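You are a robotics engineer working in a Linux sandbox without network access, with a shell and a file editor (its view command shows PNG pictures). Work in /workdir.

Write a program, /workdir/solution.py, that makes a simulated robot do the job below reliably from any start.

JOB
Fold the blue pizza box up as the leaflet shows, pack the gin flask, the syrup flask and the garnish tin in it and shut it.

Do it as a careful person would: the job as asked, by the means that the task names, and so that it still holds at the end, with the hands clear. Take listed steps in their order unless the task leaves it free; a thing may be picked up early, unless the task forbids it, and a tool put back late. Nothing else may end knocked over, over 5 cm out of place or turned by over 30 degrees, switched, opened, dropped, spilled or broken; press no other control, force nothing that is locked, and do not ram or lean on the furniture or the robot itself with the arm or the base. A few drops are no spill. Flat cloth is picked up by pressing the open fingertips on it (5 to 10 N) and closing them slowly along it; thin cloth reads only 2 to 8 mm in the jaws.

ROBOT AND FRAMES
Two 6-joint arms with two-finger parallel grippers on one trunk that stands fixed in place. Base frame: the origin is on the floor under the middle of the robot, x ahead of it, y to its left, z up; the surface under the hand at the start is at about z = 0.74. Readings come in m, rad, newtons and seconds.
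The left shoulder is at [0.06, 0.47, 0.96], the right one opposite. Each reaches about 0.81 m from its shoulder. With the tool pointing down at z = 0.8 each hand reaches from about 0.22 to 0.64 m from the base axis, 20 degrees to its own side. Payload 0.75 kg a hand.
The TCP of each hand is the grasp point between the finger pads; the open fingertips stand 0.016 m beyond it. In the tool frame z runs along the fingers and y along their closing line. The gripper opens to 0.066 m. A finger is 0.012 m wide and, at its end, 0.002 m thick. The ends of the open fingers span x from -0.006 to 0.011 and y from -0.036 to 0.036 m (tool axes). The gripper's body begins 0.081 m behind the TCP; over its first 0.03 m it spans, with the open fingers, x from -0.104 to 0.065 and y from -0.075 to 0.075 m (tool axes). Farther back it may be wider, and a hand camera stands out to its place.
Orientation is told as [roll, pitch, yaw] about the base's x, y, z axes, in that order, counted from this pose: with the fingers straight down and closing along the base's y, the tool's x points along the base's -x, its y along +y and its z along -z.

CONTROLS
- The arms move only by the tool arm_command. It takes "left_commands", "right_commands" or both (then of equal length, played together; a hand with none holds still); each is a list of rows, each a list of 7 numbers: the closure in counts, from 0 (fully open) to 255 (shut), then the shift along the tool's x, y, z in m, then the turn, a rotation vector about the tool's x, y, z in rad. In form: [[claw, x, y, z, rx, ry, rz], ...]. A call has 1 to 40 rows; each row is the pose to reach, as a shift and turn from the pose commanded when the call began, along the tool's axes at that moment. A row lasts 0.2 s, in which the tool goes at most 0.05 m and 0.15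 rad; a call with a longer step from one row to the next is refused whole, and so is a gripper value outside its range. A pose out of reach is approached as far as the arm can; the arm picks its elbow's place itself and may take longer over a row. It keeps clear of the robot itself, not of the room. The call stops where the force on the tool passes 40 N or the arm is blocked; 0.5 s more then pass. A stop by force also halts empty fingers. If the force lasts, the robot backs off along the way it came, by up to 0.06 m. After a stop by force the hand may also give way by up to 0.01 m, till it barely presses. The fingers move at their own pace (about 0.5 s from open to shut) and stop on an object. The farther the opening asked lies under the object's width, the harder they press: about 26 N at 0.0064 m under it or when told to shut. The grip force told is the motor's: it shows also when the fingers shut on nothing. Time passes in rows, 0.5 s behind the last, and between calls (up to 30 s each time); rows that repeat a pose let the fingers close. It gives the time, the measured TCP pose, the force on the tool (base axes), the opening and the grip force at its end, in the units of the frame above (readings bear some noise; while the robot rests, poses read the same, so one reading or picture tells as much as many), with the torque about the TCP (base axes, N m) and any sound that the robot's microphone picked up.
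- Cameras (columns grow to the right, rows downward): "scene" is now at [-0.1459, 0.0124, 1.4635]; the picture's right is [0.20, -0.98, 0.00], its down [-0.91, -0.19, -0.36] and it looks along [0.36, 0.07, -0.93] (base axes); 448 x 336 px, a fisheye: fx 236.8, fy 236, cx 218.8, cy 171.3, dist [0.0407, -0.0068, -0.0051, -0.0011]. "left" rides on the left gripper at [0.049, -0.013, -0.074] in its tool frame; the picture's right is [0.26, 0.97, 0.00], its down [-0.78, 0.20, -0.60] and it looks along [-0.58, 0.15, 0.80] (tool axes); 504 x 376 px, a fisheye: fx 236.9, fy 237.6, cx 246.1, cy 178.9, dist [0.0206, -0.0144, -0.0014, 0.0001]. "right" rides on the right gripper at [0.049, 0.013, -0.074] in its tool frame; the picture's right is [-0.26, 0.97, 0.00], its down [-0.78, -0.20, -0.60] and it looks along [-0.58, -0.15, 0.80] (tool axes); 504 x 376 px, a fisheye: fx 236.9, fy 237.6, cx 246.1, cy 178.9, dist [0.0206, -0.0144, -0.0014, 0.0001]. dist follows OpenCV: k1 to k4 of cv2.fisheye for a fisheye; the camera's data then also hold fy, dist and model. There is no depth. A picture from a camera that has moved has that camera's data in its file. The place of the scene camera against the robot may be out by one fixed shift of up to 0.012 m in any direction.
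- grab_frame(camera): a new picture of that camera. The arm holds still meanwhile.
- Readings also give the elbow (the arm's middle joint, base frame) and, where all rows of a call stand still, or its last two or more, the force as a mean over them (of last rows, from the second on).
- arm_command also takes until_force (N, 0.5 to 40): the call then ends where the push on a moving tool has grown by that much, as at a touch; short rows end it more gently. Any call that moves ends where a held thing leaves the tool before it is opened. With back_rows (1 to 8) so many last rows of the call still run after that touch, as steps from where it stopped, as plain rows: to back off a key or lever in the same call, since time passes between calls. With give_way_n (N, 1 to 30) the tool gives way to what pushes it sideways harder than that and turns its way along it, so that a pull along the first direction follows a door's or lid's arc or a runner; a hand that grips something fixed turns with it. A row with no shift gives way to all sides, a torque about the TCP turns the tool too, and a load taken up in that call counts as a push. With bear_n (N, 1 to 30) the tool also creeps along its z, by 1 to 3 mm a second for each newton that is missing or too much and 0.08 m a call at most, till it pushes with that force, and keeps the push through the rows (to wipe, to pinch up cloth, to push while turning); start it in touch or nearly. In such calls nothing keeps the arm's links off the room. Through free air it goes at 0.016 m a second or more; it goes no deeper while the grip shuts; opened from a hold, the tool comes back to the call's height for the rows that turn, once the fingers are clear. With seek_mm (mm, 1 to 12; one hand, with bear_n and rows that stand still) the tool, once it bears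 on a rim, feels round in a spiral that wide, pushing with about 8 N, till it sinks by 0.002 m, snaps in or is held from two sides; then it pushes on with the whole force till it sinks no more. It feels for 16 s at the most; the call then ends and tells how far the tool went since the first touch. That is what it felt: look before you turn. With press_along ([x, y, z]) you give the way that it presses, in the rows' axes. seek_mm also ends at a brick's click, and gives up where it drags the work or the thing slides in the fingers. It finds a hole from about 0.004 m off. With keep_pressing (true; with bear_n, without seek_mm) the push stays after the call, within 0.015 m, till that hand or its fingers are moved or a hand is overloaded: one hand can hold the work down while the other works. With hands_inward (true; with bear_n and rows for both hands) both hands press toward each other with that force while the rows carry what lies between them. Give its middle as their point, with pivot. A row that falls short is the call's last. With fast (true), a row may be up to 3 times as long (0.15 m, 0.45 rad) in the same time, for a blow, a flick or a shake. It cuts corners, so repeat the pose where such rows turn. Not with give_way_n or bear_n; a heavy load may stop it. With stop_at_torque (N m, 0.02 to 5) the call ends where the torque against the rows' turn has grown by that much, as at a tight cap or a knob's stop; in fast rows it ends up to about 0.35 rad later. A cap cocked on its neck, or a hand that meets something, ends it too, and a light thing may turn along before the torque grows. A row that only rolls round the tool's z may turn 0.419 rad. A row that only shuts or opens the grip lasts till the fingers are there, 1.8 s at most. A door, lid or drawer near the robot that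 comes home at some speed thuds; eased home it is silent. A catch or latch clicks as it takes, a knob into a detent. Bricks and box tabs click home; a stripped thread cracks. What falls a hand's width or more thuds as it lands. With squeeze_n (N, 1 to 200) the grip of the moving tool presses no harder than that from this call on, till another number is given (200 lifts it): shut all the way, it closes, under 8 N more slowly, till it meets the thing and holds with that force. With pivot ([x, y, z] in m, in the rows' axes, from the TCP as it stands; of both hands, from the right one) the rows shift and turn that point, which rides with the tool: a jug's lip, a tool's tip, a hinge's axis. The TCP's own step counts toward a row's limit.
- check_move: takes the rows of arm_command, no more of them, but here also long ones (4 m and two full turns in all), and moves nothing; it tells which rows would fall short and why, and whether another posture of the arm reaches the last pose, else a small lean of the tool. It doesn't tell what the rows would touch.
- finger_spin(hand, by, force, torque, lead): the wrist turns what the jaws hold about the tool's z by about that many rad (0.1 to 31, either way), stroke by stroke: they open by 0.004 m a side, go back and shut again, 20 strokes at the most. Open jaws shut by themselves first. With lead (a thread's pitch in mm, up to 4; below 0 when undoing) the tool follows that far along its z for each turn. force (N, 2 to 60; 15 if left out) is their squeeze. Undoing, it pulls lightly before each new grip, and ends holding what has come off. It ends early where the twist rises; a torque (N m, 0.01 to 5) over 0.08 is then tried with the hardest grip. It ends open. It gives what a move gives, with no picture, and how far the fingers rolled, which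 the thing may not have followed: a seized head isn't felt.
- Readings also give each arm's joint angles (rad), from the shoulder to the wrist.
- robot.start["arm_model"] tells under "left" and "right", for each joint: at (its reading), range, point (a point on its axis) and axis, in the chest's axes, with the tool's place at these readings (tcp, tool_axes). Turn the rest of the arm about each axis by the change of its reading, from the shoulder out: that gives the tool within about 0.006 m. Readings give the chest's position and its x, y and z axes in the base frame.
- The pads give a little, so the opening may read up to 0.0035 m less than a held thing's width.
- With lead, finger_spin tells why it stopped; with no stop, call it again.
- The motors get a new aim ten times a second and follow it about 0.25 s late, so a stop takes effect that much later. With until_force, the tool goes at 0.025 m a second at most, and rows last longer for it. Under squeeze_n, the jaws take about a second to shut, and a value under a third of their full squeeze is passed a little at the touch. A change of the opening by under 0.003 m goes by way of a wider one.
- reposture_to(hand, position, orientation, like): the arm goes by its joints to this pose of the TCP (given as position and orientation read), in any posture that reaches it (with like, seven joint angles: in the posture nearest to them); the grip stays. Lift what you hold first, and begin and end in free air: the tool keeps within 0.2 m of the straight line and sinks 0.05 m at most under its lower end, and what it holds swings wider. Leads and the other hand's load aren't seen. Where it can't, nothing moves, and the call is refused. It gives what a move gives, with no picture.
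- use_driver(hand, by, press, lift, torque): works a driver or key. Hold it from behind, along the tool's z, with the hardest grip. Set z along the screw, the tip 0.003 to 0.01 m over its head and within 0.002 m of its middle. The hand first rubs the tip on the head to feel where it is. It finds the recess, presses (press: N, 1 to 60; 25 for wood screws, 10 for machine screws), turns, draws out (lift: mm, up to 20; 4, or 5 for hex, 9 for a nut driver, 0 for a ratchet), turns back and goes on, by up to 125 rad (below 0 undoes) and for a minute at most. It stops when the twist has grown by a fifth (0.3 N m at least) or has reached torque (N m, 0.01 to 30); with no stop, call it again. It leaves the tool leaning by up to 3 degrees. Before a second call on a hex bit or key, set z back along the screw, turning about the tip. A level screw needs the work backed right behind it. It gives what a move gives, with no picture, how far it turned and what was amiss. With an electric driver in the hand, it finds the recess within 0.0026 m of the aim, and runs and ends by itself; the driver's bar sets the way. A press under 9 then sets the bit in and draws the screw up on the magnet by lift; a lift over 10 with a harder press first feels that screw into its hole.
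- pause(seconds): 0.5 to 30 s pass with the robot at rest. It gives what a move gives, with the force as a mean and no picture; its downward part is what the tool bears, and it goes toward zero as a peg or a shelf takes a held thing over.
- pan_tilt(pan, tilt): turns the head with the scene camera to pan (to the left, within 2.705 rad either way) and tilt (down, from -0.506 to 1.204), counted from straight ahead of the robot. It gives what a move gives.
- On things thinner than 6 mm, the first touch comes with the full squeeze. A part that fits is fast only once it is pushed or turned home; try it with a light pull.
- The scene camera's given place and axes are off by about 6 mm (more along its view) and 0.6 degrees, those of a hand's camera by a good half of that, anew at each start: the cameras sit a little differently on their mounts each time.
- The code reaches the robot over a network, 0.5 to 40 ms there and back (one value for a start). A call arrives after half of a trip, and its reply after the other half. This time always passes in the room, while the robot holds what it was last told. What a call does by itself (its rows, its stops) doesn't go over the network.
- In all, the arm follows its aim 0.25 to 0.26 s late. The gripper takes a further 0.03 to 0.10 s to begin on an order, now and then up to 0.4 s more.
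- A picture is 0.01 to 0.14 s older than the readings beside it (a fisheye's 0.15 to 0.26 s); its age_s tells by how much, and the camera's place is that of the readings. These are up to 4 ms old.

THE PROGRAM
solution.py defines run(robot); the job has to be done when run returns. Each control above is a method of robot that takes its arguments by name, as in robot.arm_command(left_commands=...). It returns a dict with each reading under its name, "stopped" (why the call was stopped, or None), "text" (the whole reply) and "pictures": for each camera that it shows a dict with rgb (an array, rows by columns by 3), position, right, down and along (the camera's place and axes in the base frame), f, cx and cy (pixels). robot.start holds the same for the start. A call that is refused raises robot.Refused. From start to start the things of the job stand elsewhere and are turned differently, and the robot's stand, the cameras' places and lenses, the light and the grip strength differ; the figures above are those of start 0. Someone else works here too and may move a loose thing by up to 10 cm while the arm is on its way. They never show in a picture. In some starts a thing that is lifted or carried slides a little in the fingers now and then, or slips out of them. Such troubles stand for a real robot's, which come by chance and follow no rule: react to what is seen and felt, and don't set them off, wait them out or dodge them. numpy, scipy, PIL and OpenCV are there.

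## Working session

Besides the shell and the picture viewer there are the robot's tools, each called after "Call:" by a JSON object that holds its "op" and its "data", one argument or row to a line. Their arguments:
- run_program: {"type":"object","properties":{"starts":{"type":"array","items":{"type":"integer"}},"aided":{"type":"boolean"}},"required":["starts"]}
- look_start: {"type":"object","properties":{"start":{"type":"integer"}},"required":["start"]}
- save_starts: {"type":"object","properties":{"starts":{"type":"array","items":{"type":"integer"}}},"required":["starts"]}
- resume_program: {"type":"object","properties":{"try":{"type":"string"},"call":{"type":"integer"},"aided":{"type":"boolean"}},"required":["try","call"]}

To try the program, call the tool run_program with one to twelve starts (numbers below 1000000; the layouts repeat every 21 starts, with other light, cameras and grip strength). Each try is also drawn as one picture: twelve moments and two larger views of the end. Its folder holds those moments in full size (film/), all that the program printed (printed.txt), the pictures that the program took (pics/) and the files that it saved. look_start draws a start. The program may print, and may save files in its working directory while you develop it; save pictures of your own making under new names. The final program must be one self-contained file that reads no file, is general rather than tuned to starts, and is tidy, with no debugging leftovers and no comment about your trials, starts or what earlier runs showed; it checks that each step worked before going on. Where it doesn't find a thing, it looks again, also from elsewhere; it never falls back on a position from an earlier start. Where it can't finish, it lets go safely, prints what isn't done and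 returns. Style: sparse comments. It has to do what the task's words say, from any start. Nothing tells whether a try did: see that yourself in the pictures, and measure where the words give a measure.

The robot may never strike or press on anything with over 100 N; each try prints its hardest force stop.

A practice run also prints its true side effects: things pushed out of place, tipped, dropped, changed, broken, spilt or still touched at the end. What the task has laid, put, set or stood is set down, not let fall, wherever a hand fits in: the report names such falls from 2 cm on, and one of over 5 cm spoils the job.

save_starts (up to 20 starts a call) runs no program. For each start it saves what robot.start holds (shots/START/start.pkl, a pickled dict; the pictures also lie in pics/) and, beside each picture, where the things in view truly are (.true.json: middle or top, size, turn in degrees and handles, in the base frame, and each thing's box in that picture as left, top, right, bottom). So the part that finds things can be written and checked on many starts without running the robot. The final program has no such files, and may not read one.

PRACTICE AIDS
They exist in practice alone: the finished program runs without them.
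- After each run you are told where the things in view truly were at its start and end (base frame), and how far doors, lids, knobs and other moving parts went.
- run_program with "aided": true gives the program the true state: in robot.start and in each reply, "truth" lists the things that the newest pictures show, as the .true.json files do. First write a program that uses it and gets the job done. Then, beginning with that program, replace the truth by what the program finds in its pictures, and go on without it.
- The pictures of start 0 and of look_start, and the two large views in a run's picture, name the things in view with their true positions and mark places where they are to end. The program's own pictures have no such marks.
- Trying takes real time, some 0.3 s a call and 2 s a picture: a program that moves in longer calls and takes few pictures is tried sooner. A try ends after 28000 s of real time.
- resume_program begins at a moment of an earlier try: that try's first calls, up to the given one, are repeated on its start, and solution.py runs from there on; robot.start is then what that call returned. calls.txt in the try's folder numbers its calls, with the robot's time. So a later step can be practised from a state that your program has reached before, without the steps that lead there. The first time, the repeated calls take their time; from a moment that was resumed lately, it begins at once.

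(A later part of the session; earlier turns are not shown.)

Call:
{"op": "run_program", "data": {
  "starts": [0,1,2,3,4,5,6,7,8,9],
  "aided": true
}}

```text
start 0: the program ran to its end; ended at 6 s after 7 calls; force stops 0; side effects: none; picture: runs/006_start0/film.png
truly, at the start (base frame, m): blue pizza box middle [0.417, -0.132, 0.741], turned 143.0 degrees; gin flask middle [0.437, 0.146, 0.751], turned 98.0 degrees; blue pizza box inside top [0.416, -0.133, 0.743], turned 143.0 degrees; syrup flask middle [0.529, 0.156, 0.751], turned -178.0 degrees; garnish tin middle [0.31, 0.158, 0.752], turned 1.0 degrees; blue pizza box back wall middle [0.344, -0.23, 0.741], turned to -0.0 degrees (shut 90.0, open 0.0); blue pizza box right side middle [0.324, -0.062, 0.741], turned to 0.0 degrees (shut 90.0, open 0.0); blue pizza box left side middle [0.511, -0.202, 0.741], turned to 0.0 degrees (shut 90.0, open 0.0); blue pizza box front wall middle [0.491, -0.034, 0.741], turned to -0.0 degrees (shut 90.0, open 0.0); blue pizza box right back ear middle [0.251, -0.159, 0.741], turned to 0.0 degrees (shut 90.0, open 0.0); blue pizza box left back ear middle [0.438, -0.3, 0.741], turned to 0.0 degrees (shut 90.0, open 0.0); blue pizza box wall top middle [0.508, -0.011, 0.741], turned to -0.0 degrees (shut 90.0, open 0.0); blue pizza box right front ear middle [0.397, 0.036, 0.741], turned to -0.0 degrees (shut 90.0, open 0.0); blue pizza box left front ear middle [0.584, -0.104, 0.741], turned to -0.0 degrees (shut 90.0, open 0.0); blue pizza box inner wall middle [0.525, 0.012, 0.741], turned to -0.0 degrees (shut 90.0, open 0.0); blue pizza box lid middle [0.274, -0.323, 0.741], turned to -0.0 degrees (shut 90.0, open 0.0)
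truly, at the end (base frame, m): blue pizza box middle [0.417, -0.132, 0.741], turned 143.0 degrees; gin flask middle [0.437, 0.146, 0.751], turned 98.0 degrees; blue pizza box inside top [0.416, -0.133, 0.743], turned 143.0 degrees; syrup flask middle [0.529, 0.156, 0.751], turned -178.0 degrees; garnish tin middle [0.31, 0.158, 0.752], turned 1.0 degrees; blue pizza box lid middle [0.274, -0.323, 0.741], turned to -0.0 degrees (shut 90.0, open 0.0); blue pizza box right lid wing middle [0.186, -0.262, 0.741], turned to 0.0 degrees (shut 90.0, open 0.0); blue pizza box back wall middle [0.344, -0.23, 0.741], turned to -0.0 degrees (shut 90.0, open 0.0); blue pizza box right back ear middle [0.251, -0.159, 0.741], turned to 0.0 degrees (shut 90.0, open 0.0); blue pizza box left lid wing middle [0.357, -0.39, 0.741], turned to 0.0 degrees (shut 90.0, open 0.0); blue pizza box lid flap middle [0.206, -0.413, 0.741], turned to 0.0 degrees (shut 90.0, open 0.0); blue pizza box left back ear middle [0.438, -0.3, 0.741], turned to 0.0 degrees (shut 90.0, open 0.0); blue pizza box right side middle [0.324, -0.062, 0.741], turned to 0.0 degrees (shut 90.0, open 0.0); blue pizza box right front ear middle [0.397, 0.036, 0.741], turned to -0.0 degrees (shut 90.0, open 0.0); blue pizza box left side middle [0.511, -0.202, 0.741], turned to 0.0 degrees (shut 90.0, open 0.0)
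truly, parts that move: blue pizza box back wall turns from 90 (shut) to 0 (open) degrees: -0 at the start, -0 to -0 on the way, -0 at the end; blue pizza box right side turns from 90 (shut) to 0 (open) degrees: 0 at the start, 0 to 0 on the way, 0 at the end; blue pizza box left side turns from 90 (shut) to 0 (open) degrees: 0 at the start, 0 to 0 on the way, 0 at the end; blue pizza box front wall turns from 90 (shut) to 0 (open) degrees: -0 at the start, -0 to -0 on the way, -0 at the end; blue pizza box right back ear turns from 90 (shut) to 0 (open) degrees: 0 at the start, 0 to 0 on the way, 0 at the end; blue pizza box left back ear turns from 90 (shut) to 0 (open) degrees: 0 at the start, 0 to 0 on the way, 0 at the end; blue pizza box wall top turns from 90 (shut) to 0 (open) degrees: -0 at the start, -0 to -0 on the way, -0 at the end; blue pizza box right front ear turns from 90 (shut) to 0 (open) degrees: -0 at the start, -0 to -0 on the way, -0 at the end

start 1: the program ran to its end; ended at 5 s after 7 calls; force stops 0; side effects: none; picture: runs/006_start1/film.png
truly, at the start (base frame, m): blue pizza box middle [0.417, -0.133, 0.741], turned -163.0 degrees; gin flask middle [0.307, 0.113, 0.751], turned 31.0 degrees; blue pizza box inside top [0.418, -0.134, 0.743], turned -163.0 degrees; syrup flask middle [0.411, 0.203, 0.751], turned -164.0 degrees; garnish tin middle [0.555, 0.18, 0.752], turned 32.0 degrees; blue pizza box right side middle [0.305, -0.168, 0.741], turned to 0.0 degrees (shut 90.0, open 0.0); blue pizza box inner wall middle [0.363, 0.039, 0.741], turned to 0.0 degrees (shut 90.0, open 0.0); blue pizza box right front ear middle [0.269, -0.051, 0.741], turned to -0.0 degrees (shut 90.0, open 0.0); blue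 pizza box wall top middle [0.372, 0.012, 0.741], turned to -0.0 degrees (shut 90.0, open 0.0); blue pizza box front wall middle [0.381, -0.016, 0.741], turned to -0.0 degrees (shut 90.0, open 0.0); blue pizza box right back ear middle [0.342, -0.284, 0.741], turned to 0.0 degrees (shut 90.0, open 0.0); blue pizza box back wall middle [0.454, -0.249, 0.741], turned to -0.0 degrees (shut 90.0, open 0.0); blue pizza box left front ear middle [0.492, 0.019, 0.741], turned to -0.0 degrees (shut 90.0, open 0.0); blue pizza box left side middle [0.529, -0.098, 0.741], turned to 0.0 degrees (shut 90.0, open 0.0); blue pizza box left back ear middle [0.565, -0.214, 0.741], turned to 0.0 degrees (shut 90.0, open 0.0); blue pizza box right lid wing middle [0.388, -0.396, 0.741], turned to 0.0 degrees (shut 90.0, open 0.0)
truly, at the end (base frame, m): blue pizza box middle [0.417, -0.133, 0.741], turned -163.0 degrees; gin flask middle [0.307, 0.113, 0.751], turned 31.0 degrees; blue pizza box inside top [0.418, -0.134, 0.743], turned -163.0 degrees; syrup flask middle [0.411, 0.203, 0.751], turned -164.0 degrees; garnish tin middle [0.555, 0.18, 0.752], turned 32.0 degrees; blue pizza box right back ear middle [0.342, -0.284, 0.741], turned to 0.0 degrees (shut 90.0, open 0.0); blue pizza box right side middle [0.305, -0.168, 0.741], turned to 0.0 degrees (shut 90.0, open 0.0); blue pizza box right lid wing middle [0.388, -0.396, 0.741], turned to 0.0 degrees (shut 90.0, open 0.0); blue pizza box back wall middle [0.454, -0.249, 0.741], turned to -0.0 degrees (shut 90.0, open 0.0); blue pizza box right front ear middle [0.269, -0.051, 0.741], turned to -0.0 degrees (shut 90.0, open 0.0); blue pizza box inner wall middle [0.363, 0.039, 0.741], turned to 0.0 degrees (shut 90.0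, open 0.0); blue pizza box lid middle [0.489, -0.361, 0.741], turned to 0.0 degrees (shut 90.0, open 0.0); blue pizza box wall top middle [0.372, 0.012, 0.741], turned to -0.0 degrees (shut 90.0, open 0.0)
truly, parts that move: blue pizza box right side turns from 90 (shut) to 0 (open) degrees: 0 at the start, 0 to 0 on the way, 0 at the end; blue pizza box inner wall turns from 90 (shut) to 0 (open) degrees: 0 at the start, 0 to 0 on the way, 0 at the end; blue pizza box right front ear turns from 90 (shut) to 0 (open) degrees: -0 at the start, -0 to -0 on the way, -0 at the end; blue pizza box wall top turns from 90 (shut) to 0 (open) degrees: -0 at the start, -0 to -0 on the way, -0 at the end; blue pizza box front wall turns from 90 (shut) to 0 (open) degrees: -0 at the start, -0 to -0 on the way, -0 at the end; blue pizza box right back ear turns from 90 (shut) to 0 (open) degrees: 0 at the start, 0 to 0 on the way, 0 at the end; blue pizza box back wall turns from 90 (shut) to 0 (open) degrees: -0 at the start, -0 to -0 on the way, -0 at the end; blue pizza box left front ear turns from 90 (shut) to 0 (open) degrees: -0 at the start, -0 to -0 on the way, -0 at the end

start 2: the program ran to its end; ended at 6 s after 7 calls; force stops 0; side effects: none; picture: runs/006_start2/film.png
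truly, at the start (base frame, m): blue pizza box middle [0.329, -0.241, 0.741], turned 172.0 degrees; gin flask middle [0.393, 0.144, 0.751], turned 102.0 degrees; blue pizza box inside top [0.329, -0.242, 0.743], turned 172.0 degrees; syrup flask middle [0.372, 0.036, 0.751], turned 99.0 degrees; garnish tin middle [0.528, 0.018, 0.752], turned -57.0 degrees; blue pizza box left side middle [0.445, -0.257, 0.741], turned to 0.0 degrees (shut 90.0, open 0.0); blue pizza box front wall middle [0.346, -0.12, 0.741], turned to -0.0 degrees (shut 90.0, open 0.0); blue pizza box wall top middle [0.35, -0.091, 0.741], turned to -0.0 degrees (shut 90.0, open 0.0); blue pizza box back wall middle [0.312, -0.362, 0.741], turned to -0.0 degrees (shut 90.0, open 0.0); blue pizza box right side middle [0.213, -0.224, 0.741], turned to 0.0 degrees (shut 90.0, open 0.0); blue pizza box left front ear middle [0.462, -0.136, 0.741], turned to -0.0 degrees (shut 90.0, open 0.0); blue pizza box inner wall middle [0.354, -0.063, 0.741], turned to 0.0 degrees (shut 90.0, open 0.0); blue pizza box left back ear middle [0.427, -0.378, 0.741], turned to 0.0 degrees (shut 90.0, open 0.0); blue pizza box right front ear middle [0.23, -0.103, 0.741], turned to -0.0 degrees (shut 90.0, open 0.0); blue pizza box right back ear middle [0.196, -0.345, 0.741], turned to 0.0 degrees (shut 90.0, open 0.0); blue pizza box lid middle [0.295, -0.478, 0.741], turned to 0.0 degrees (shut 90.0, open 0.0)
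truly, at the end (base frame, m): blue pizza box middle [0.329, -0.241, 0.741], turned 172.0 degrees; gin flask middle [0.393, 0.144, 0.751], turned 102.0 degrees; blue pizza box inside top [0.329, -0.242, 0.743], turned 172.0 degrees; syrup flask middle [0.372, 0.036, 0.751], turned 99.0 degrees; garnish tin middle [0.528, 0.018, 0.752], turned -57.0 degrees; blue pizza box right side middle [0.213, -0.224, 0.741], turned to 0.0 degrees (shut 90.0, open 0.0); blue pizza box back wall middle [0.312, -0.362, 0.741], turned to -0.0 degrees (shut 90.0, open 0.0); blue pizza box right back ear middle [0.196, -0.345, 0.741], turned to 0.0 degrees (shut 90.0, open 0.0); blue pizza box left side middle [0.445, -0.257, 0.741], turned to 0.0 degrees (shut 90.0, open 0.0); riser tube middle [0.49, 0.48, 0.831], turned -90.0 degrees; blue pizza box front wall middle [0.346, -0.12, 0.741], turned to -0.0 degrees (shut 90.0, open 0.0); blue pizza box left back ear middle [0.427, -0.378, 0.741], turned to 0.0 degrees (shut 90.0, open 0.0); blue pizza box right front ear middle [0.23, -0.103, 0.741], turned to -0.0 degrees (shut 90.0, open 0.0); blue pizza box lid middle [0.295, -0.478, 0.741], turned to 0.0 degrees (shut 90.0, open 0.0); blue pizza box right lid wing middle [0.189, -0.466, 0.741], turned to 0.0 degrees (shut 90.0, open 0.0); siphon spout middle [0.492, 0.38, 0.778], turned -90.0 degrees
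truly, parts that move: blue pizza box left side turns from 90 (shut) to 0 (open) degrees: 0 at the start, 0 to 0 on the way, 0 at the end; blue pizza box front wall turns from 90 (shut) to 0 (open) degrees: -0 at the start, -0 to -0 on the way, -0 at the end; blue pizza box wall top turns from 90 (shut) to 0 (open) degrees: -0 at the start, -0 to -0 on the way, -0 at the end; blue pizza box back wall turns from 90 (shut) to 0 (open) degrees: -0 at the start, -0 to -0 on the way, -0 at the end; blue pizza box right side turns from 90 (shut) to 0 (open) degrees: 0 at the start, 0 to 0 on the way, 0 at the end; blue pizza box left front ear turns from 90 (shut) to 0 (open) degrees: -0 at the start, -0 to -0 on the way, -0 at the end; blue pizza box inner wall turns from 90 (shut) to 0 (open) degrees: 0 at the start, 0 to 0 on the way, 0 at the end; blue pizza box left back ear turns from 90 (shut) to 0 (open) degrees: 0 at the start, 0 to 0 on the way, 0 at the end

start 3: the program ran to its end; ended at 5 s after 7 calls; force stops 0; side effects: none; picture: runs/006_start3/film.png
truly, at the start (base frame, m): blue pizza box middle [0.352, -0.12, 0.741], turned 174.0 degrees; gin flask middle [0.299, 0.174, 0.751], turned 25.0 degrees; blue pizza box inside top [0.352, -0.122, 0.743], turned 174.0 degrees; syrup flask middle [0.469, 0.218, 0.751], turned -167.0 degrees; garnish tin middle [0.309, 0.311, 0.752], turned 52.0 degrees; blue pizza box front wall middle [0.365, 0.002, 0.741], turned to -0.0 degrees (shut 90.0, open 0.0); blue pizza box right side middle [0.236, -0.108, 0.741], turned to 0.0 degrees (shut 90.0, open 0.0); blue pizza box left side middle [0.469, -0.132, 0.741], turned to 0.0 degrees (shut 90.0, open 0.0); blue pizza box wall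 top middle [0.368, 0.03, 0.741], turned to -0.0 degrees (shut 90.0, open 0.0); blue pizza box back wall middle [0.34, -0.242, 0.741], turned to -0.0 degrees (shut 90.0, open 0.0); blue pizza box right front ear middle [0.248, 0.014, 0.741], turned to -0.0 degrees (shut 90.0, open 0.0); blue pizza box inner wall middle [0.371, 0.059, 0.741], turned to 0.0 degrees (shut 90.0, open 0.0); blue pizza box left front ear middle [0.481, -0.01, 0.741], turned to -0.0 degrees (shut 90.0, open 0.0); blue pizza box right back ear middle [0.223, -0.229, 0.741], turned to 0.0 degrees (shut 90.0, open 0.0); blue pizza box left back ear middle [0.456, -0.253, 0.741], turned to 0.0 degrees (shut 90.0, open 0.0); leaflet middle [0.643, -0.186, 0.873], turned -92.0 degrees
truly, at the end (base frame, m): blue pizza box middle [0.352, -0.12, 0.741], turned 174.0 degrees; gin flask middle [0.299, 0.174, 0.751], turned 25.0 degrees; blue pizza box inside top [0.352, -0.122, 0.743], turned 174.0 degrees; syrup flask middle [0.469, 0.218, 0.751], turned -167.0 degrees; garnish tin middle [0.309, 0.311, 0.752], turned 52.0 degrees; blue pizza box right back ear middle [0.223, -0.229, 0.741], turned to 0.0 degrees (shut 90.0, open 0.0); blue pizza box right lid wing middle [0.221, -0.35, 0.741], turned to 0.0 degrees (shut 90.0, open 0.0); blue pizza box back wall middle [0.34, -0.242, 0.741], turned to -0.0 degrees (shut 90.0, open 0.0); blue pizza box lid middle [0.328, -0.358, 0.741], turned to 0.0 degrees (shut 90.0, open 0.0); blue pizza box right side middle [0.236, -0.108, 0.741], turned to 0.0 degrees (shut 90.0, open 0.0); blue pizza box left lid wing middle [0.434, -0.372, 0.741], turned to 0.0 degrees (shut 90.0, open 0.0); blue pizza box left back ear middle [0.456, -0.253, 0.741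], turned to 0.0 degrees (shut 90.0, open 0.0); blue pizza box lid flap middle [0.316, -0.47, 0.741], turned to 0.0 degrees (shut 90.0, open 0.0); blue pizza box inner wall middle [0.371, 0.059, 0.741], turned to 0.0 degrees (shut 90.0, open 0.0); blue pizza box right front ear middle [0.248, 0.014, 0.741], turned to -0.0 degrees (shut 90.0, open 0.0); blue pizza box wall top middle [0.368, 0.03, 0.741], turned to -0.0 degrees (shut 90.0, open 0.0)
truly, parts that move: blue pizza box front wall turns from 90 (shut) to 0 (open) degrees: -0 at the start, -0 to -0 on the way, -0 at the end; blue pizza box right side turns from 90 (shut) to 0 (open) degrees: 0 at the start, 0 to 0 on the way, 0 at the end; blue pizza box left side turns from 90 (shut) to 0 (open) degrees: 0 at the start, 0 to 0 on the way, 0 at the end; blue pizza box wall top turns from 90 (shut) to 0 (open) degrees: -0 at the start, -0 to -0 on the way, -0 at the end; blue pizza box back wall turns from 90 (shut) to 0 (open) degrees: -0 at the start, -0 to -0 on the way, -0 at the end; blue pizza box right front ear turns from 90 (shut) to 0 (open) degrees: -0 at the start, -0 to -0 on the way, -0 at the end; blue pizza box inner wall turns from 90 (shut) to 0 (open) degrees: 0 at the start, 0 to 0 on the way, 0 at the end; blue pizza box left front ear turns from 90 (shut) to 0 (open) degrees: -0 at the start, -0 to -0 on the way, -0 at the end

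start 4: the program ran to its end; ended at 5 s after 7 calls; force stops 0; side effects: none; picture: runs/006_start4/film.png
truly, at the start (base frame, m): blue pizza box middle [0.473, -0.176, 0.741], turned -161.0 degrees; gin flask middle [0.304, 0.15, 0.751], turned -132.0 degrees; blue pizza box inside top [0.474, -0.177, 0.743], turned -161.0 degrees; syrup flask middle [0.417, 0.061, 0.751], turned -45.0 degrees; garnish tin middle [0.536, 0.184, 0.752], turned 85.0 degrees; blue pizza box right side middle [0.362, -0.214, 0.741], turned to 0.0 degrees (shut 90.0, open 0.0); blue pizza box right front ear middle [0.322, -0.098, 0.741], turned to -0.0 degrees (shut 90.0, open 0.0); blue pizza box inner wall middle [0.414, -0.006, 0.741], turned to 0.0 degrees (shut 90.0, open 0.0); blue pizza box front wall middle [0.433, -0.06, 0.741], turned to -0.0 degrees (shut 90.0, open 0.0); blue pizza box wall top middle [0.424, -0.033, 0.741], turned to -0.0 degrees (shut 90.0, open 0.0); blue pizza box right back ear middle [0.402, -0.329, 0.741], turned to 0.0 degrees (shut 90.0, open 0.0); blue pizza box back wall middle [0.513, -0.291, 0.741], turned to -0.0 degrees (shut 90.0, open 0.0); blue pizza box left front ear middle [0.544, -0.022, 0.741], turned to -0.0 degrees (shut 90.0, open 0.0); blue pizza box left side middle [0.584, -0.137, 0.741], turned to 0.0 degrees (shut 90.0, open 0.0)
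truly, at the end (base frame, m): blue pizza box middle [0.473, -0.176, 0.741], turned -161.0 degrees; gin flask middle [0.304, 0.15, 0.751], turned -132.0 degrees; blue pizza box inside top [0.474, -0.177, 0.743], turned -161.0 degrees; syrup flask middle [0.417, 0.061, 0.751], turned -45.0 degrees; garnish tin middle [0.536, 0.184, 0.752], turned 85.0 degrees; blue pizza box right side middle [0.362, -0.214, 0.741], turned to 0.0 degrees (shut 90.0, open 0.0); blue pizza box right back ear middle [0.402, -0.329, 0.741], turned to 0.0 degrees (shut 90.0, open 0.0); blue pizza box right front ear middle [0.322, -0.098, 0.741], turned to -0.0 degrees (shut 90.0, open 0.0); siphon spout middle [0.492, 0.43, 0.778], turned -90.0 degrees; riser tube middle [0.49, 0.53, 0.831], turned -90.0 degrees; blue pizza box right lid wing middle [0.451, -0.44, 0.741], turned to 0.0 degrees (shut 90.0, open 0.0); blue pizza box back wall middle [0.513, -0.291, 0.741], turned to -0.0 degrees (shut 90.0, open 0.0); soda charger middle [0.49, 0.48, 0.778], turned -90.0 degrees
truly, parts that move: blue pizza box right side turns from 90 (shut) to 0 (open) degrees: 0 at the start, 0 to 0 on the way, 0 at the end; blue pizza box right front ear turns from 90 (shut) to 0 (open) degrees: -0 at the start, -0 to -0 on the way, -0 at the end; blue pizza box inner wall turns from 90 (shut) to 0 (open) degrees: 0 at the start, 0 to 0 on the way, 0 at the end; blue pizza box front wall turns from 90 (shut) to 0 (open) degrees: -0 at the start, -0 to -0 on the way, -0 at the end; blue pizza box wall top turns from 90 (shut) to 0 (open) degrees: -0 at the start, -0 to -0 on the way, -0 at the end; blue pizza box right back ear turns from 90 (shut) to 0 (open) degrees: 0 at the start, 0 to 0 on the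 way, 0 at the end; blue pizza box back wall turns from 90 (shut) to 0 (open) degrees: -0 at the start, -0 to -0 on the way, -0 at the end; blue pizza box left front ear turns from 90 (shut) to 0 (open) degrees: -0 at the start, -0 to -0 on the way, -0 at the end

start 5: the program ran to its end; ended at 5 s after 7 calls; force stops 0; side effects: none; picture: runs/006_start5/film.png
truly, at the start (base frame, m): blue pizza box middle [0.405, -0.28, 0.741], turned 159.0 degrees; gin flask middle [0.436, 0.019, 0.751], turned 70.0 degrees; blue pizza box inside top [0.405, -0.282, 0.743], turned 159.0 degrees; syrup flask middle [0.577, 0.044, 0.751], turned -108.0 degrees; garnish tin middle [0.573, -0.047, 0.752], turned -20.0 degrees; blue pizza box right front ear middle [0.339, -0.125, 0.741], turned to -0.0 degrees (shut 90.0, open 0.0); blue pizza box inner wall middle [0.468, -0.112, 0.741], turned to 0.0 degrees (shut 90.0, open 0.0); blue pizza box back wall middle [0.362, -0.395, 0.741], turned to -0.0 degrees (shut 90.0, open 0.0); blue pizza box wall top middle [0.458, -0.139, 0.741], turned to -0.0 degrees (shut 90.0, open 0.0); blue pizza box right side middle [0.295, -0.239, 0.741], turned to 0.0 degrees (shut 90.0, open 0.0); blue pizza box right back ear middle [0.253, -0.353, 0.741], turned to 0.0 degrees (shut 90.0, open 0.0); blue pizza box front wall middle [0.448, -0.166, 0.741], turned to -0.0 degrees (shut 90.0, open 0.0); blue pizza box left side middle [0.515, -0.322, 0.741], turned to 0.0 degrees (shut 90.0, open 0.0); blue pizza box left back ear middle [0.472, -0.435, 0.741], turned to 0.0 degrees (shut 90.0, open 0.0); blue pizza box lid middle [0.321, -0.504, 0.741], turned to 0.0 degrees (shut 90.0, open 0.0); blue pizza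 box right lid wing middle [0.22, -0.47, 0.741], turned to 0.0 degrees (shut 90.0, open 0.0)
truly, at the end (base frame, m): blue pizza box middle [0.405, -0.28, 0.741], turned 159.0 degrees; gin flask middle [0.436, 0.019, 0.751], turned 70.0 degrees; blue pizza box inside top [0.405, -0.282, 0.743], turned 159.0 degrees; syrup flask middle [0.577, 0.044, 0.751], turned -108.0 degrees; garnish tin middle [0.573, -0.047, 0.752], turned -20.0 degrees; blue pizza box right side middle [0.295, -0.239, 0.741], turned to 0.0 degrees (shut 90.0, open 0.0); blue pizza box right back ear middle [0.253, -0.353, 0.741], turned to 0.0 degrees (shut 90.0, open 0.0); blue pizza box back wall middle [0.362, -0.395, 0.741], turned to -0.0 degrees (shut 90.0, open 0.0); blue pizza box right front ear middle [0.339, -0.125, 0.741], turned to -0.0 degrees (shut 90.0, open 0.0); riser tube middle [0.54, 0.43, 0.831], turned -90.0 degrees; blue pizza box right lid wing middle [0.22, -0.47, 0.741], turned to 0.0 degrees (shut 90.0, open 0.0); blue pizza box front wall middle [0.448, -0.166, 0.741], turned to -0.0 degrees (shut 90.0, open 0.0); siphon spout middle [0.542, 0.33, 0.778], turned -90.0 degrees; blue pizza box lid middle [0.321, -0.504, 0.741], turned to 0.0 degrees (shut 90.0, open 0.0); blue pizza box wall top middle [0.458, -0.139, 0.741], turned to -0.0 degrees (shut 90.0, open 0.0); blue pizza box left side middle [0.515, -0.322, 0.741], turned to 0.0 degrees (shut 90.0, open 0.0)
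truly, parts that move: blue pizza box right front ear turns from 90 (shut) to 0 (open) degrees: -0 at the start, -0 to -0 on the way, -0 at the end; blue pizza box inner wall turns from 90 (shut) to 0 (open) degrees: 0 at the start, 0 to 0 on the way, 0 at the end; blue pizza box back wall turns from 90 (shut) to 0 (open) degrees: -0 at the start, -0 to -0 on the way, -0 at the end; blue pizza box wall top turns from 90 (shut) to 0 (open) degrees: -0 at the start, -0 to -0 on the way, -0 at the end; blue pizza box right side turns from 90 (shut) to 0 (open) degrees: 0 at the start, 0 to 0 on the way, 0 at the end; blue pizza box right back ear turns from 90 (shut) to 0 (open) degrees: 0 at the start, 0 to 0 on the way, 0 at the end; blue pizza box front wall turns from 90 (shut) to 0 (open) degrees: -0 at the start, -0 to -0 on the way, -0 at the end; blue pizza box left side turns from 90 (shut) to 0 (open) degrees: 0 at the start, 0 to 0 on the way, 0 at the end

start 6: the program ran to its end; ended at 5 s after 7 calls; force stops 0; side effects: none; picture: runs/006_start6/film.png
truly, at the start (base frame, m): blue pizza box middle [0.345, -0.154, 0.741], turned -151.0 degrees; gin flask middle [0.403, 0.104, 0.751], turned 162.0 degrees; blue pizza box inside top [0.346, -0.155, 0.743], turned -151.0 degrees; syrup flask middle [0.566, -0.017, 0.751], turned -108.0 degrees; garnish tin middle [0.49, 0.144, 0.752], turned -61.0 degrees; blue pizza box back wall middle [0.405, -0.26, 0.741], turned to -0.0 degrees (shut 90.0, open 0.0); blue pizza box left back ear middle [0.507, -0.202, 0.741], turned to 0.0 degrees (shut 90.0, open 0.0); blue pizza box left side middle [0.447, -0.096, 0.741], turned to 0.0 degrees (shut 90.0, open 0.0); blue pizza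 box left front ear middle [0.387, 0.011, 0.741], turned to -0.0 degrees (shut 90.0, open 0.0); blue pizza box right back ear middle [0.303, -0.317, 0.741], turned to 0.0 degrees (shut 90.0, open 0.0); blue pizza box lid middle [0.463, -0.362, 0.741], turned to 0.0 degrees (shut 90.0, open 0.0); blue pizza box right side middle [0.243, -0.211, 0.741], turned to 0.0 degrees (shut 90.0, open 0.0); siphon spout middle [0.492, 0.38, 0.778], turned -90.0 degrees; blue pizza box left lid wing middle [0.558, -0.312, 0.741], turned to 0.0 degrees (shut 90.0, open 0.0); blue pizza box inner wall middle [0.257, 0.003, 0.741], turned to 0.0 degrees (shut 90.0, open 0.0); blue pizza box right lid wing middle [0.371, -0.418, 0.741], turned to 0.0 degrees (shut 90.0, open 0.0)
truly, at the end (base frame, m): blue pizza box middle [0.345, -0.154, 0.741], turned -151.0 degrees; gin flask middle [0.403, 0.104, 0.751], turned 162.0 degrees; blue pizza box inside top [0.346, -0.155, 0.743], turned -151.0 degrees; syrup flask middle [0.566, -0.017, 0.751], turned -108.0 degrees; garnish tin middle [0.49, 0.144, 0.752], turned -61.0 degrees; blue pizza box right back ear middle [0.303, -0.317, 0.741], turned to 0.0 degrees (shut 90.0, open 0.0); blue pizza box right side middle [0.243, -0.211, 0.741], turned to 0.0 degrees (shut 90.0, open 0.0); blue pizza box back wall middle [0.405, -0.26, 0.741], turned to -0.0 degrees (shut 90.0, open 0.0); blue pizza box right lid wing middle [0.371, -0.418, 0.741], turned to 0.0 degrees (shut 90.0, open 0.0); riser tube middle [0.49, 0.48, 0.831], turned -90.0 degrees; siphon spout middle [0.492, 0.38, 0.778], turned -90.0 degrees; blue pizza box right front ear middle [0.183, -0.104, 0.741], turned to -0.0 degrees (shut 90.0, open 0.0); blue pizza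 box lid middle [0.463, -0.362, 0.741], turned to 0.0 degrees (shut 90.0, open 0.0); soda charger middle [0.49, 0.43, 0.778], turned -90.0 degrees; blue pizza box front wall middle [0.285, -0.047, 0.741], turned to -0.0 degrees (shut 90.0, open 0.0); blue pizza box inner wall middle [0.257, 0.003, 0.741], turned to 0.0 degrees (shut 90.0, open 0.0)
truly, parts that move: blue pizza box back wall turns from 90 (shut) to 0 (open) degrees: -0 at the start, -0 to -0 on the way, -0 at the end; blue pizza box left back ear turns from 90 (shut) to 0 (open) degrees: 0 at the start, 0 to 0 on the way, 0 at the end; blue pizza box left side turns from 90 (shut) to 0 (open) degrees: 0 at the start, 0 to 0 on the way, 0 at the end; blue pizza box left front ear turns from 90 (shut) to 0 (open) degrees: -0 at the start, -0 to -0 on the way, -0 at the end; blue pizza box right back ear turns from 90 (shut) to 0 (open) degrees: 0 at the start, 0 to 0 on the way, 0 at the end; blue pizza box lid turns from 90 (shut) to 0 (open) degrees: 0 at the start, 0 to 0 on the way, 0 at the end; blue pizza box right side turns from 90 (shut) to 0 (open) degrees: 0 at the start, 0 to 0 on the way, 0 at the end; blue pizza box left lid wing turns from 90 (shut) to 0 (open) degrees: 0 at the start, 0 to 0 on the way, 0 at the end

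start 7: the program ran to its end; ended at 6 s after 7 calls; force stops 0; side effects: none; picture: runs/006_start7/film.png
truly, at the start (base frame, m): blue pizza box middle [0.445, -0.097, 0.741], turned -167.0 degrees; gin flask middle [0.304, 0.135, 0.751], turned 140.0 degrees; blue pizza box inside top [0.445, -0.099, 0.743], turned -167.0 degrees; syrup flask middle [0.336, 0.238, 0.751], turned 76.0 degrees; garnish tin middle [0.448, 0.203, 0.752], turned 19.0 degrees; siphon spout middle [0.492, 0.48, 0.778], turned -90.0 degrees; riser tube middle [0.49, 0.58, 0.831], turned -90.0 degrees; soda charger middle [0.49, 0.53, 0.778], turned -90.0 degrees; charger holder middle [0.62, 0.455, 0.777], turned -90.0 degrees; blue pizza box right front ear middle [0.303, -0.005, 0.741], turned to -0.0 degrees (shut 90.0, open 0.0); drying block middle [0.49, 0.53, 0.76], turned -90.0 degrees; blue pizza box right side middle [0.331, -0.124, 0.741], turned to 0.0 degrees (shut 90.0, open 0.0); blue pizza box inner wall middle [0.404, 0.077, 0.741], turned to 0.0 degrees (shut 90.0, open 0.0); blue pizza box front wall middle [0.417, 0.022, 0.741], turned to -0.0 degrees (shut 90.0, open 0.0); blue pizza box wall top middle [0.411, 0.05, 0.741], turned to -0.0 degrees (shut 90.0, open 0.0); blue pizza box right back ear middle [0.359, -0.243, 0.741], turned to 0.0 degrees (shut 90.0, open 0.0)
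truly, at the end (base frame, m): blue pizza box middle [0.445, -0.097, 0.741], turned -167.0 degrees; gin flask middle [0.304, 0.135, 0.751], turned 140.0 degrees; blue pizza box inside top [0.445, -0.099, 0.743], turned -167.0 degrees; syrup flask middle [0.336, 0.238, 0.751], turned 76.0 degrees; garnish tin middle [0.448, 0.203, 0.752], turned 19.0 degrees; blue pizza box right back ear middle [0.359, -0.243, 0.741], turned to 0.0 degrees (shut 90.0, open 0.0); blue pizza box right lid wing middle [0.396, -0.358, 0.741], turned to 0.0 degrees (shut 90.0, open 0.0); blue pizza box right side middle [0.331, -0.124, 0.741], turned to 0.0 degrees (shut 90.0, open 0.0); blue pizza box back wall middle [0.473, -0.217, 0.741], turned to -0.0 degrees (shut 90.0, open 0.0); blue pizza box inner wall middle [0.404, 0.077, 0.741], turned to 0.0 degrees (shut 90.0, open 0.0); blue pizza box lid middle [0.499, -0.331, 0.741], turned to 0.0 degrees (shut 90.0, open 0.0); siphon spout middle [0.492, 0.48, 0.778], turned -90.0 degrees; blue pizza box wall top middle [0.411, 0.05, 0.741], turned to -0.0 degrees (shut 90.0, open 0.0)
truly, parts that move: blue pizza box right front ear turns from 90 (shut) to 0 (open) degrees: -0 at the start, -0 to -0 on the way, -0 at the end; blue pizza box right side turns from 90 (shut) to 0 (open) degrees: 0 at the start, 0 to 0 on the way, 0 at the end; blue pizza box inner wall turns from 90 (shut) to 0 (open) degrees: 0 at the start, 0 to 0 on the way, 0 at the end; blue pizza box front wall turns from 90 (shut) to 0 (open) degrees: -0 at the start, -0 to -0 on the way, -0 at the end; blue pizza box wall top turns from 90 (shut) to 0 (open) degrees: -0 at the start, -0 to -0 on the way, -0 at the end; blue pizza box right back ear turns from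 90 (shut) to 0 (open) degrees: 0 at the start, 0 to 0 on the way, 0 at the end; blue pizza box back wall turns from 90 (shut) to 0 (open) degrees: -0 at the start, -0 to -0 on the way, -0 at the end; blue pizza box left front ear turns from 90 (shut) to 0 (open) degrees: -0 at the start, -0 to -0 on the way, -0 at the end

start 8: the program ran to its end; ended at 6 s after 7 calls; force stops 0; side effects: none; picture: runs/006_start8/film.png
truly, at the start (base frame, m): blue pizza box middle [0.457, -0.306, 0.741], turned 170.0 degrees; gin flask middle [0.511, -0.029, 0.751], turned 49.0 degrees; blue pizza box inside top [0.457, -0.307, 0.743], turned 170.0 degrees; syrup flask middle [0.479, 0.099, 0.751], turned 2.0 degrees; garnish tin middle [0.308, -0.048, 0.752], turned -178.0 degrees; blue pizza box right side middle [0.342, -0.285, 0.741], turned to 0.0 degrees (shut 90.0, open 0.0); blue pizza box right front ear middle [0.364, -0.164, 0.741], turned to -0.0 degrees (shut 90.0, open 0.0); blue pizza box front wall middle [0.479, -0.185, 0.741], turned to -0.0 degrees (shut 90.0, open 0.0); blue pizza box wall top middle [0.484, -0.157, 0.741], turned to -0.0 degrees (shut 90.0, open 0.0); blue pizza box right back ear middle [0.32, -0.404, 0.741], turned to 0.0 degrees (shut 90.0, open 0.0); blue pizza box back wall middle [0.435, -0.426, 0.741], turned to -0.0 degrees (shut 90.0, open 0.0); blue pizza box inner wall middle [0.489, -0.129, 0.741], turned to 0.0 degrees (shut 90.0, open 0.0); blue pizza box left side middle [0.572, -0.327, 0.741], turned to 0.0 degrees (shut 90.0, open 0.0); blue pizza box left front ear middle [0.594, -0.206, 0.741], turned to -0.0 degrees (shut 90.0, open 0.0); blue pizza box left back ear middle [0.55,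 -0.446, 0.741], turned to 0.0 degrees (shut 90.0, open 0.0); blue pizza box right lid wing middle [0.308, -0.525, 0.741], turned to 0.0 degrees (shut 90.0, open 0.0)
truly, at the end (base frame, m): blue pizza box middle [0.457, -0.306, 0.741], turned 170.0 degrees; gin flask middle [0.511, -0.029, 0.751], turned 49.0 degrees; blue pizza box inside top [0.457, -0.307, 0.743], turned 170.0 degrees; syrup flask middle [0.479, 0.099, 0.751], turned 2.0 degrees; garnish tin middle [0.308, -0.048, 0.752], turned -178.0 degrees; blue pizza box right side middle [0.342, -0.285, 0.741], turned to 0.0 degrees (shut 90.0, open 0.0); blue pizza box right back ear middle [0.32, -0.404, 0.741], turned to 0.0 degrees (shut 90.0, open 0.0); blue pizza box right front ear middle [0.364, -0.164, 0.741], turned to -0.0 degrees (shut 90.0, open 0.0); riser tube middle [0.54, 0.43, 0.831], turned -90.0 degrees; siphon spout middle [0.542, 0.33, 0.778], turned -90.0 degrees; blue pizza box back wall middle [0.435, -0.426, 0.741], turned to -0.0 degrees (shut 90.0, open 0.0); blue pizza box front wall middle [0.479, -0.185, 0.741], turned to -0.0 degrees (shut 90.0, open 0.0); blue pizza box right lid wing middle [0.308, -0.525, 0.741], turned to 0.0 degrees (shut 90.0, open 0.0); soda charger middle [0.54, 0.38, 0.778], turned -90.0 degrees; blue pizza box wall top middle [0.484, -0.157, 0.741], turned to -0.0 degrees (shut 90.0, open 0.0)
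truly, parts that move: blue pizza box right side turns from 90 (shut) to 0 (open) degrees: 0 at the start, 0 to 0 on the way, 0 at the end; blue pizza box right front ear turns from 90 (shut) to 0 (open) degrees: -0 at the start, -0 to -0 on the way, -0 at the end; blue pizza box front wall turns from 90 (shut) to 0 (open) degrees: -0 at the start, -0 to -0 on the way, -0 at the end; blue pizza box wall top turns from 90 (shut) to 0 (open) degrees: -0 at the start, -0 to -0 on the way, -0 at the end; blue pizza box right back ear turns from 90 (shut) to 0 (open) degrees: 0 at the start, 0 to 0 on the way, 0 at the end; blue pizza box back wall turns from 90 (shut) to 0 (open) degrees: -0 at the start, -0 to -0 on the way, -0 at the end; blue pizza box inner wall turns from 90 (shut) to 0 (open) degrees: 0 at the start, 0 to 0 on the way, 0 at the end; blue pizza box left side turns from 90 (shut) to 0 (open) degrees: 0 at the start, 0 to 0 on the way, 0 at the end

start 9: the program ran to its end; ended at 5 s after 7 calls; force stops 0; side effects: none; picture: runs/006_start9/film.png
truly, at the start (base frame, m): blue pizza box middle [0.389, -0.175, 0.741], turned 158.0 degrees; gin flask middle [0.474, 0.203, 0.751], turned -139.0 degrees; blue pizza box inside top [0.388, -0.177, 0.743], turned 158.0 degrees; syrup flask middle [0.467, 0.075, 0.751], turned 1.0 degrees; garnish tin middle [0.337, 0.147, 0.752], turned 164.0 degrees; blue pizza box right side middle [0.281, -0.131, 0.741], turned to 0.0 degrees (shut 90.0, open 0.0); blue pizza box right front ear middle [0.327, -0.018, 0.741], turned to -0.0 degrees (shut 90.0, open 0.0); blue pizza box front wall middle [0.435, -0.062, 0.741], turned to -0.0 degrees (shut 90.0, open 0.0); blue pizza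 box inner wall middle [0.457, -0.009, 0.741], turned to 0.0 degrees (shut 90.0, open 0.0); blue pizza box right back ear middle [0.235, -0.244, 0.741], turned to 0.0 degrees (shut 90.0, open 0.0); blue pizza box wall top middle [0.446, -0.035, 0.741], turned to -0.0 degrees (shut 90.0, open 0.0); blue pizza box back wall middle [0.343, -0.288, 0.741], turned to -0.0 degrees (shut 90.0, open 0.0); blue pizza box left side middle [0.498, -0.219, 0.741], turned to 0.0 degrees (shut 90.0, open 0.0); blue pizza box left front ear middle [0.544, -0.106, 0.741], turned to -0.0 degrees (shut 90.0, open 0.0); blue pizza box left back ear middle [0.452, -0.332, 0.741], turned to 0.0 degrees (shut 90.0, open 0.0); siphon spout middle [0.492, 0.43, 0.778], turned -90.0 degrees
truly, at the end (base frame, m): blue pizza box middle [0.389, -0.175, 0.741], turned 158.0 degrees; gin flask middle [0.474, 0.203, 0.751], turned -139.0 degrees; blue pizza box inside top [0.388, -0.177, 0.743], turned 158.0 degrees; syrup flask middle [0.467, 0.075, 0.751], turned 1.0 degrees; garnish tin middle [0.337, 0.147, 0.752], turned 164.0 degrees; blue pizza box right back ear middle [0.235, -0.244, 0.741], turned to 0.0 degrees (shut 90.0, open 0.0); blue pizza box back wall middle [0.343, -0.288, 0.741], turned to -0.0 degrees (shut 90.0, open 0.0); blue pizza box right lid wing middle [0.199, -0.36, 0.741], turned to 0.0 degrees (shut 90.0, open 0.0); blue pizza box lid middle [0.299, -0.397, 0.741], turned to 0.0 degrees (shut 90.0, open 0.0); blue pizza box right side middle [0.281, -0.131, 0.741], turned to 0.0 degrees (shut 90.0, open 0.0); blue pizza box left back ear middle [0.452, -0.332, 0.741], turned to 0.0 degrees (shut 90.0, open 0.0); blue pizza box left lid wing middle [0.397, -0.44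, 0.741], turned to 0.0 degrees (shut 90.0, open 0.0); siphon spout middle [0.492, 0.43, 0.778], turned -90.0 degrees; blue pizza box lid flap middle [0.257, -0.501, 0.741], turned to 0.0 degrees (shut 90.0, open 0.0); riser tube middle [0.49, 0.53, 0.831], turned -90.0 degrees; blue pizza box left side middle [0.498, -0.219, 0.741], turned to 0.0 degrees (shut 90.0, open 0.0)
truly, parts that move: blue pizza box right side turns from 90 (shut) to 0 (open) degrees: 0 at the start, 0 to 0 on the way, 0 at the end; blue pizza box right front ear turns from 90 (shut) to 0 (open) degrees: -0 at the start, -0 to -0 on the way, -0 at the end; blue pizza box front wall turns from 90 (shut) to 0 (open) degrees: -0 at the start, -0 to -0 on the way, -0 at the end; blue pizza box inner wall turns from 90 (shut) to 0 (open) degrees: 0 at the start, 0 to 0 on the way, 0 at the end; blue pizza box right back ear turns from 90 (shut) to 0 (open) degrees: 0 at the start, 0 to 0 on the way, 0 at the end; blue pizza box wall top turns from 90 (shut) to 0 (open) degrees: -0 at the start, -0 to -0 on the way, -0 at the end; blue pizza box back wall turns from 90 (shut) to 0 (open) degrees: -0 at the start, -0 to -0 on the way, -0 at the end; blue pizza box left side turns from 90 (shut) to 0 (open) degrees: 0 at the start, 0 to 0 on the way, 0 at the end
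```

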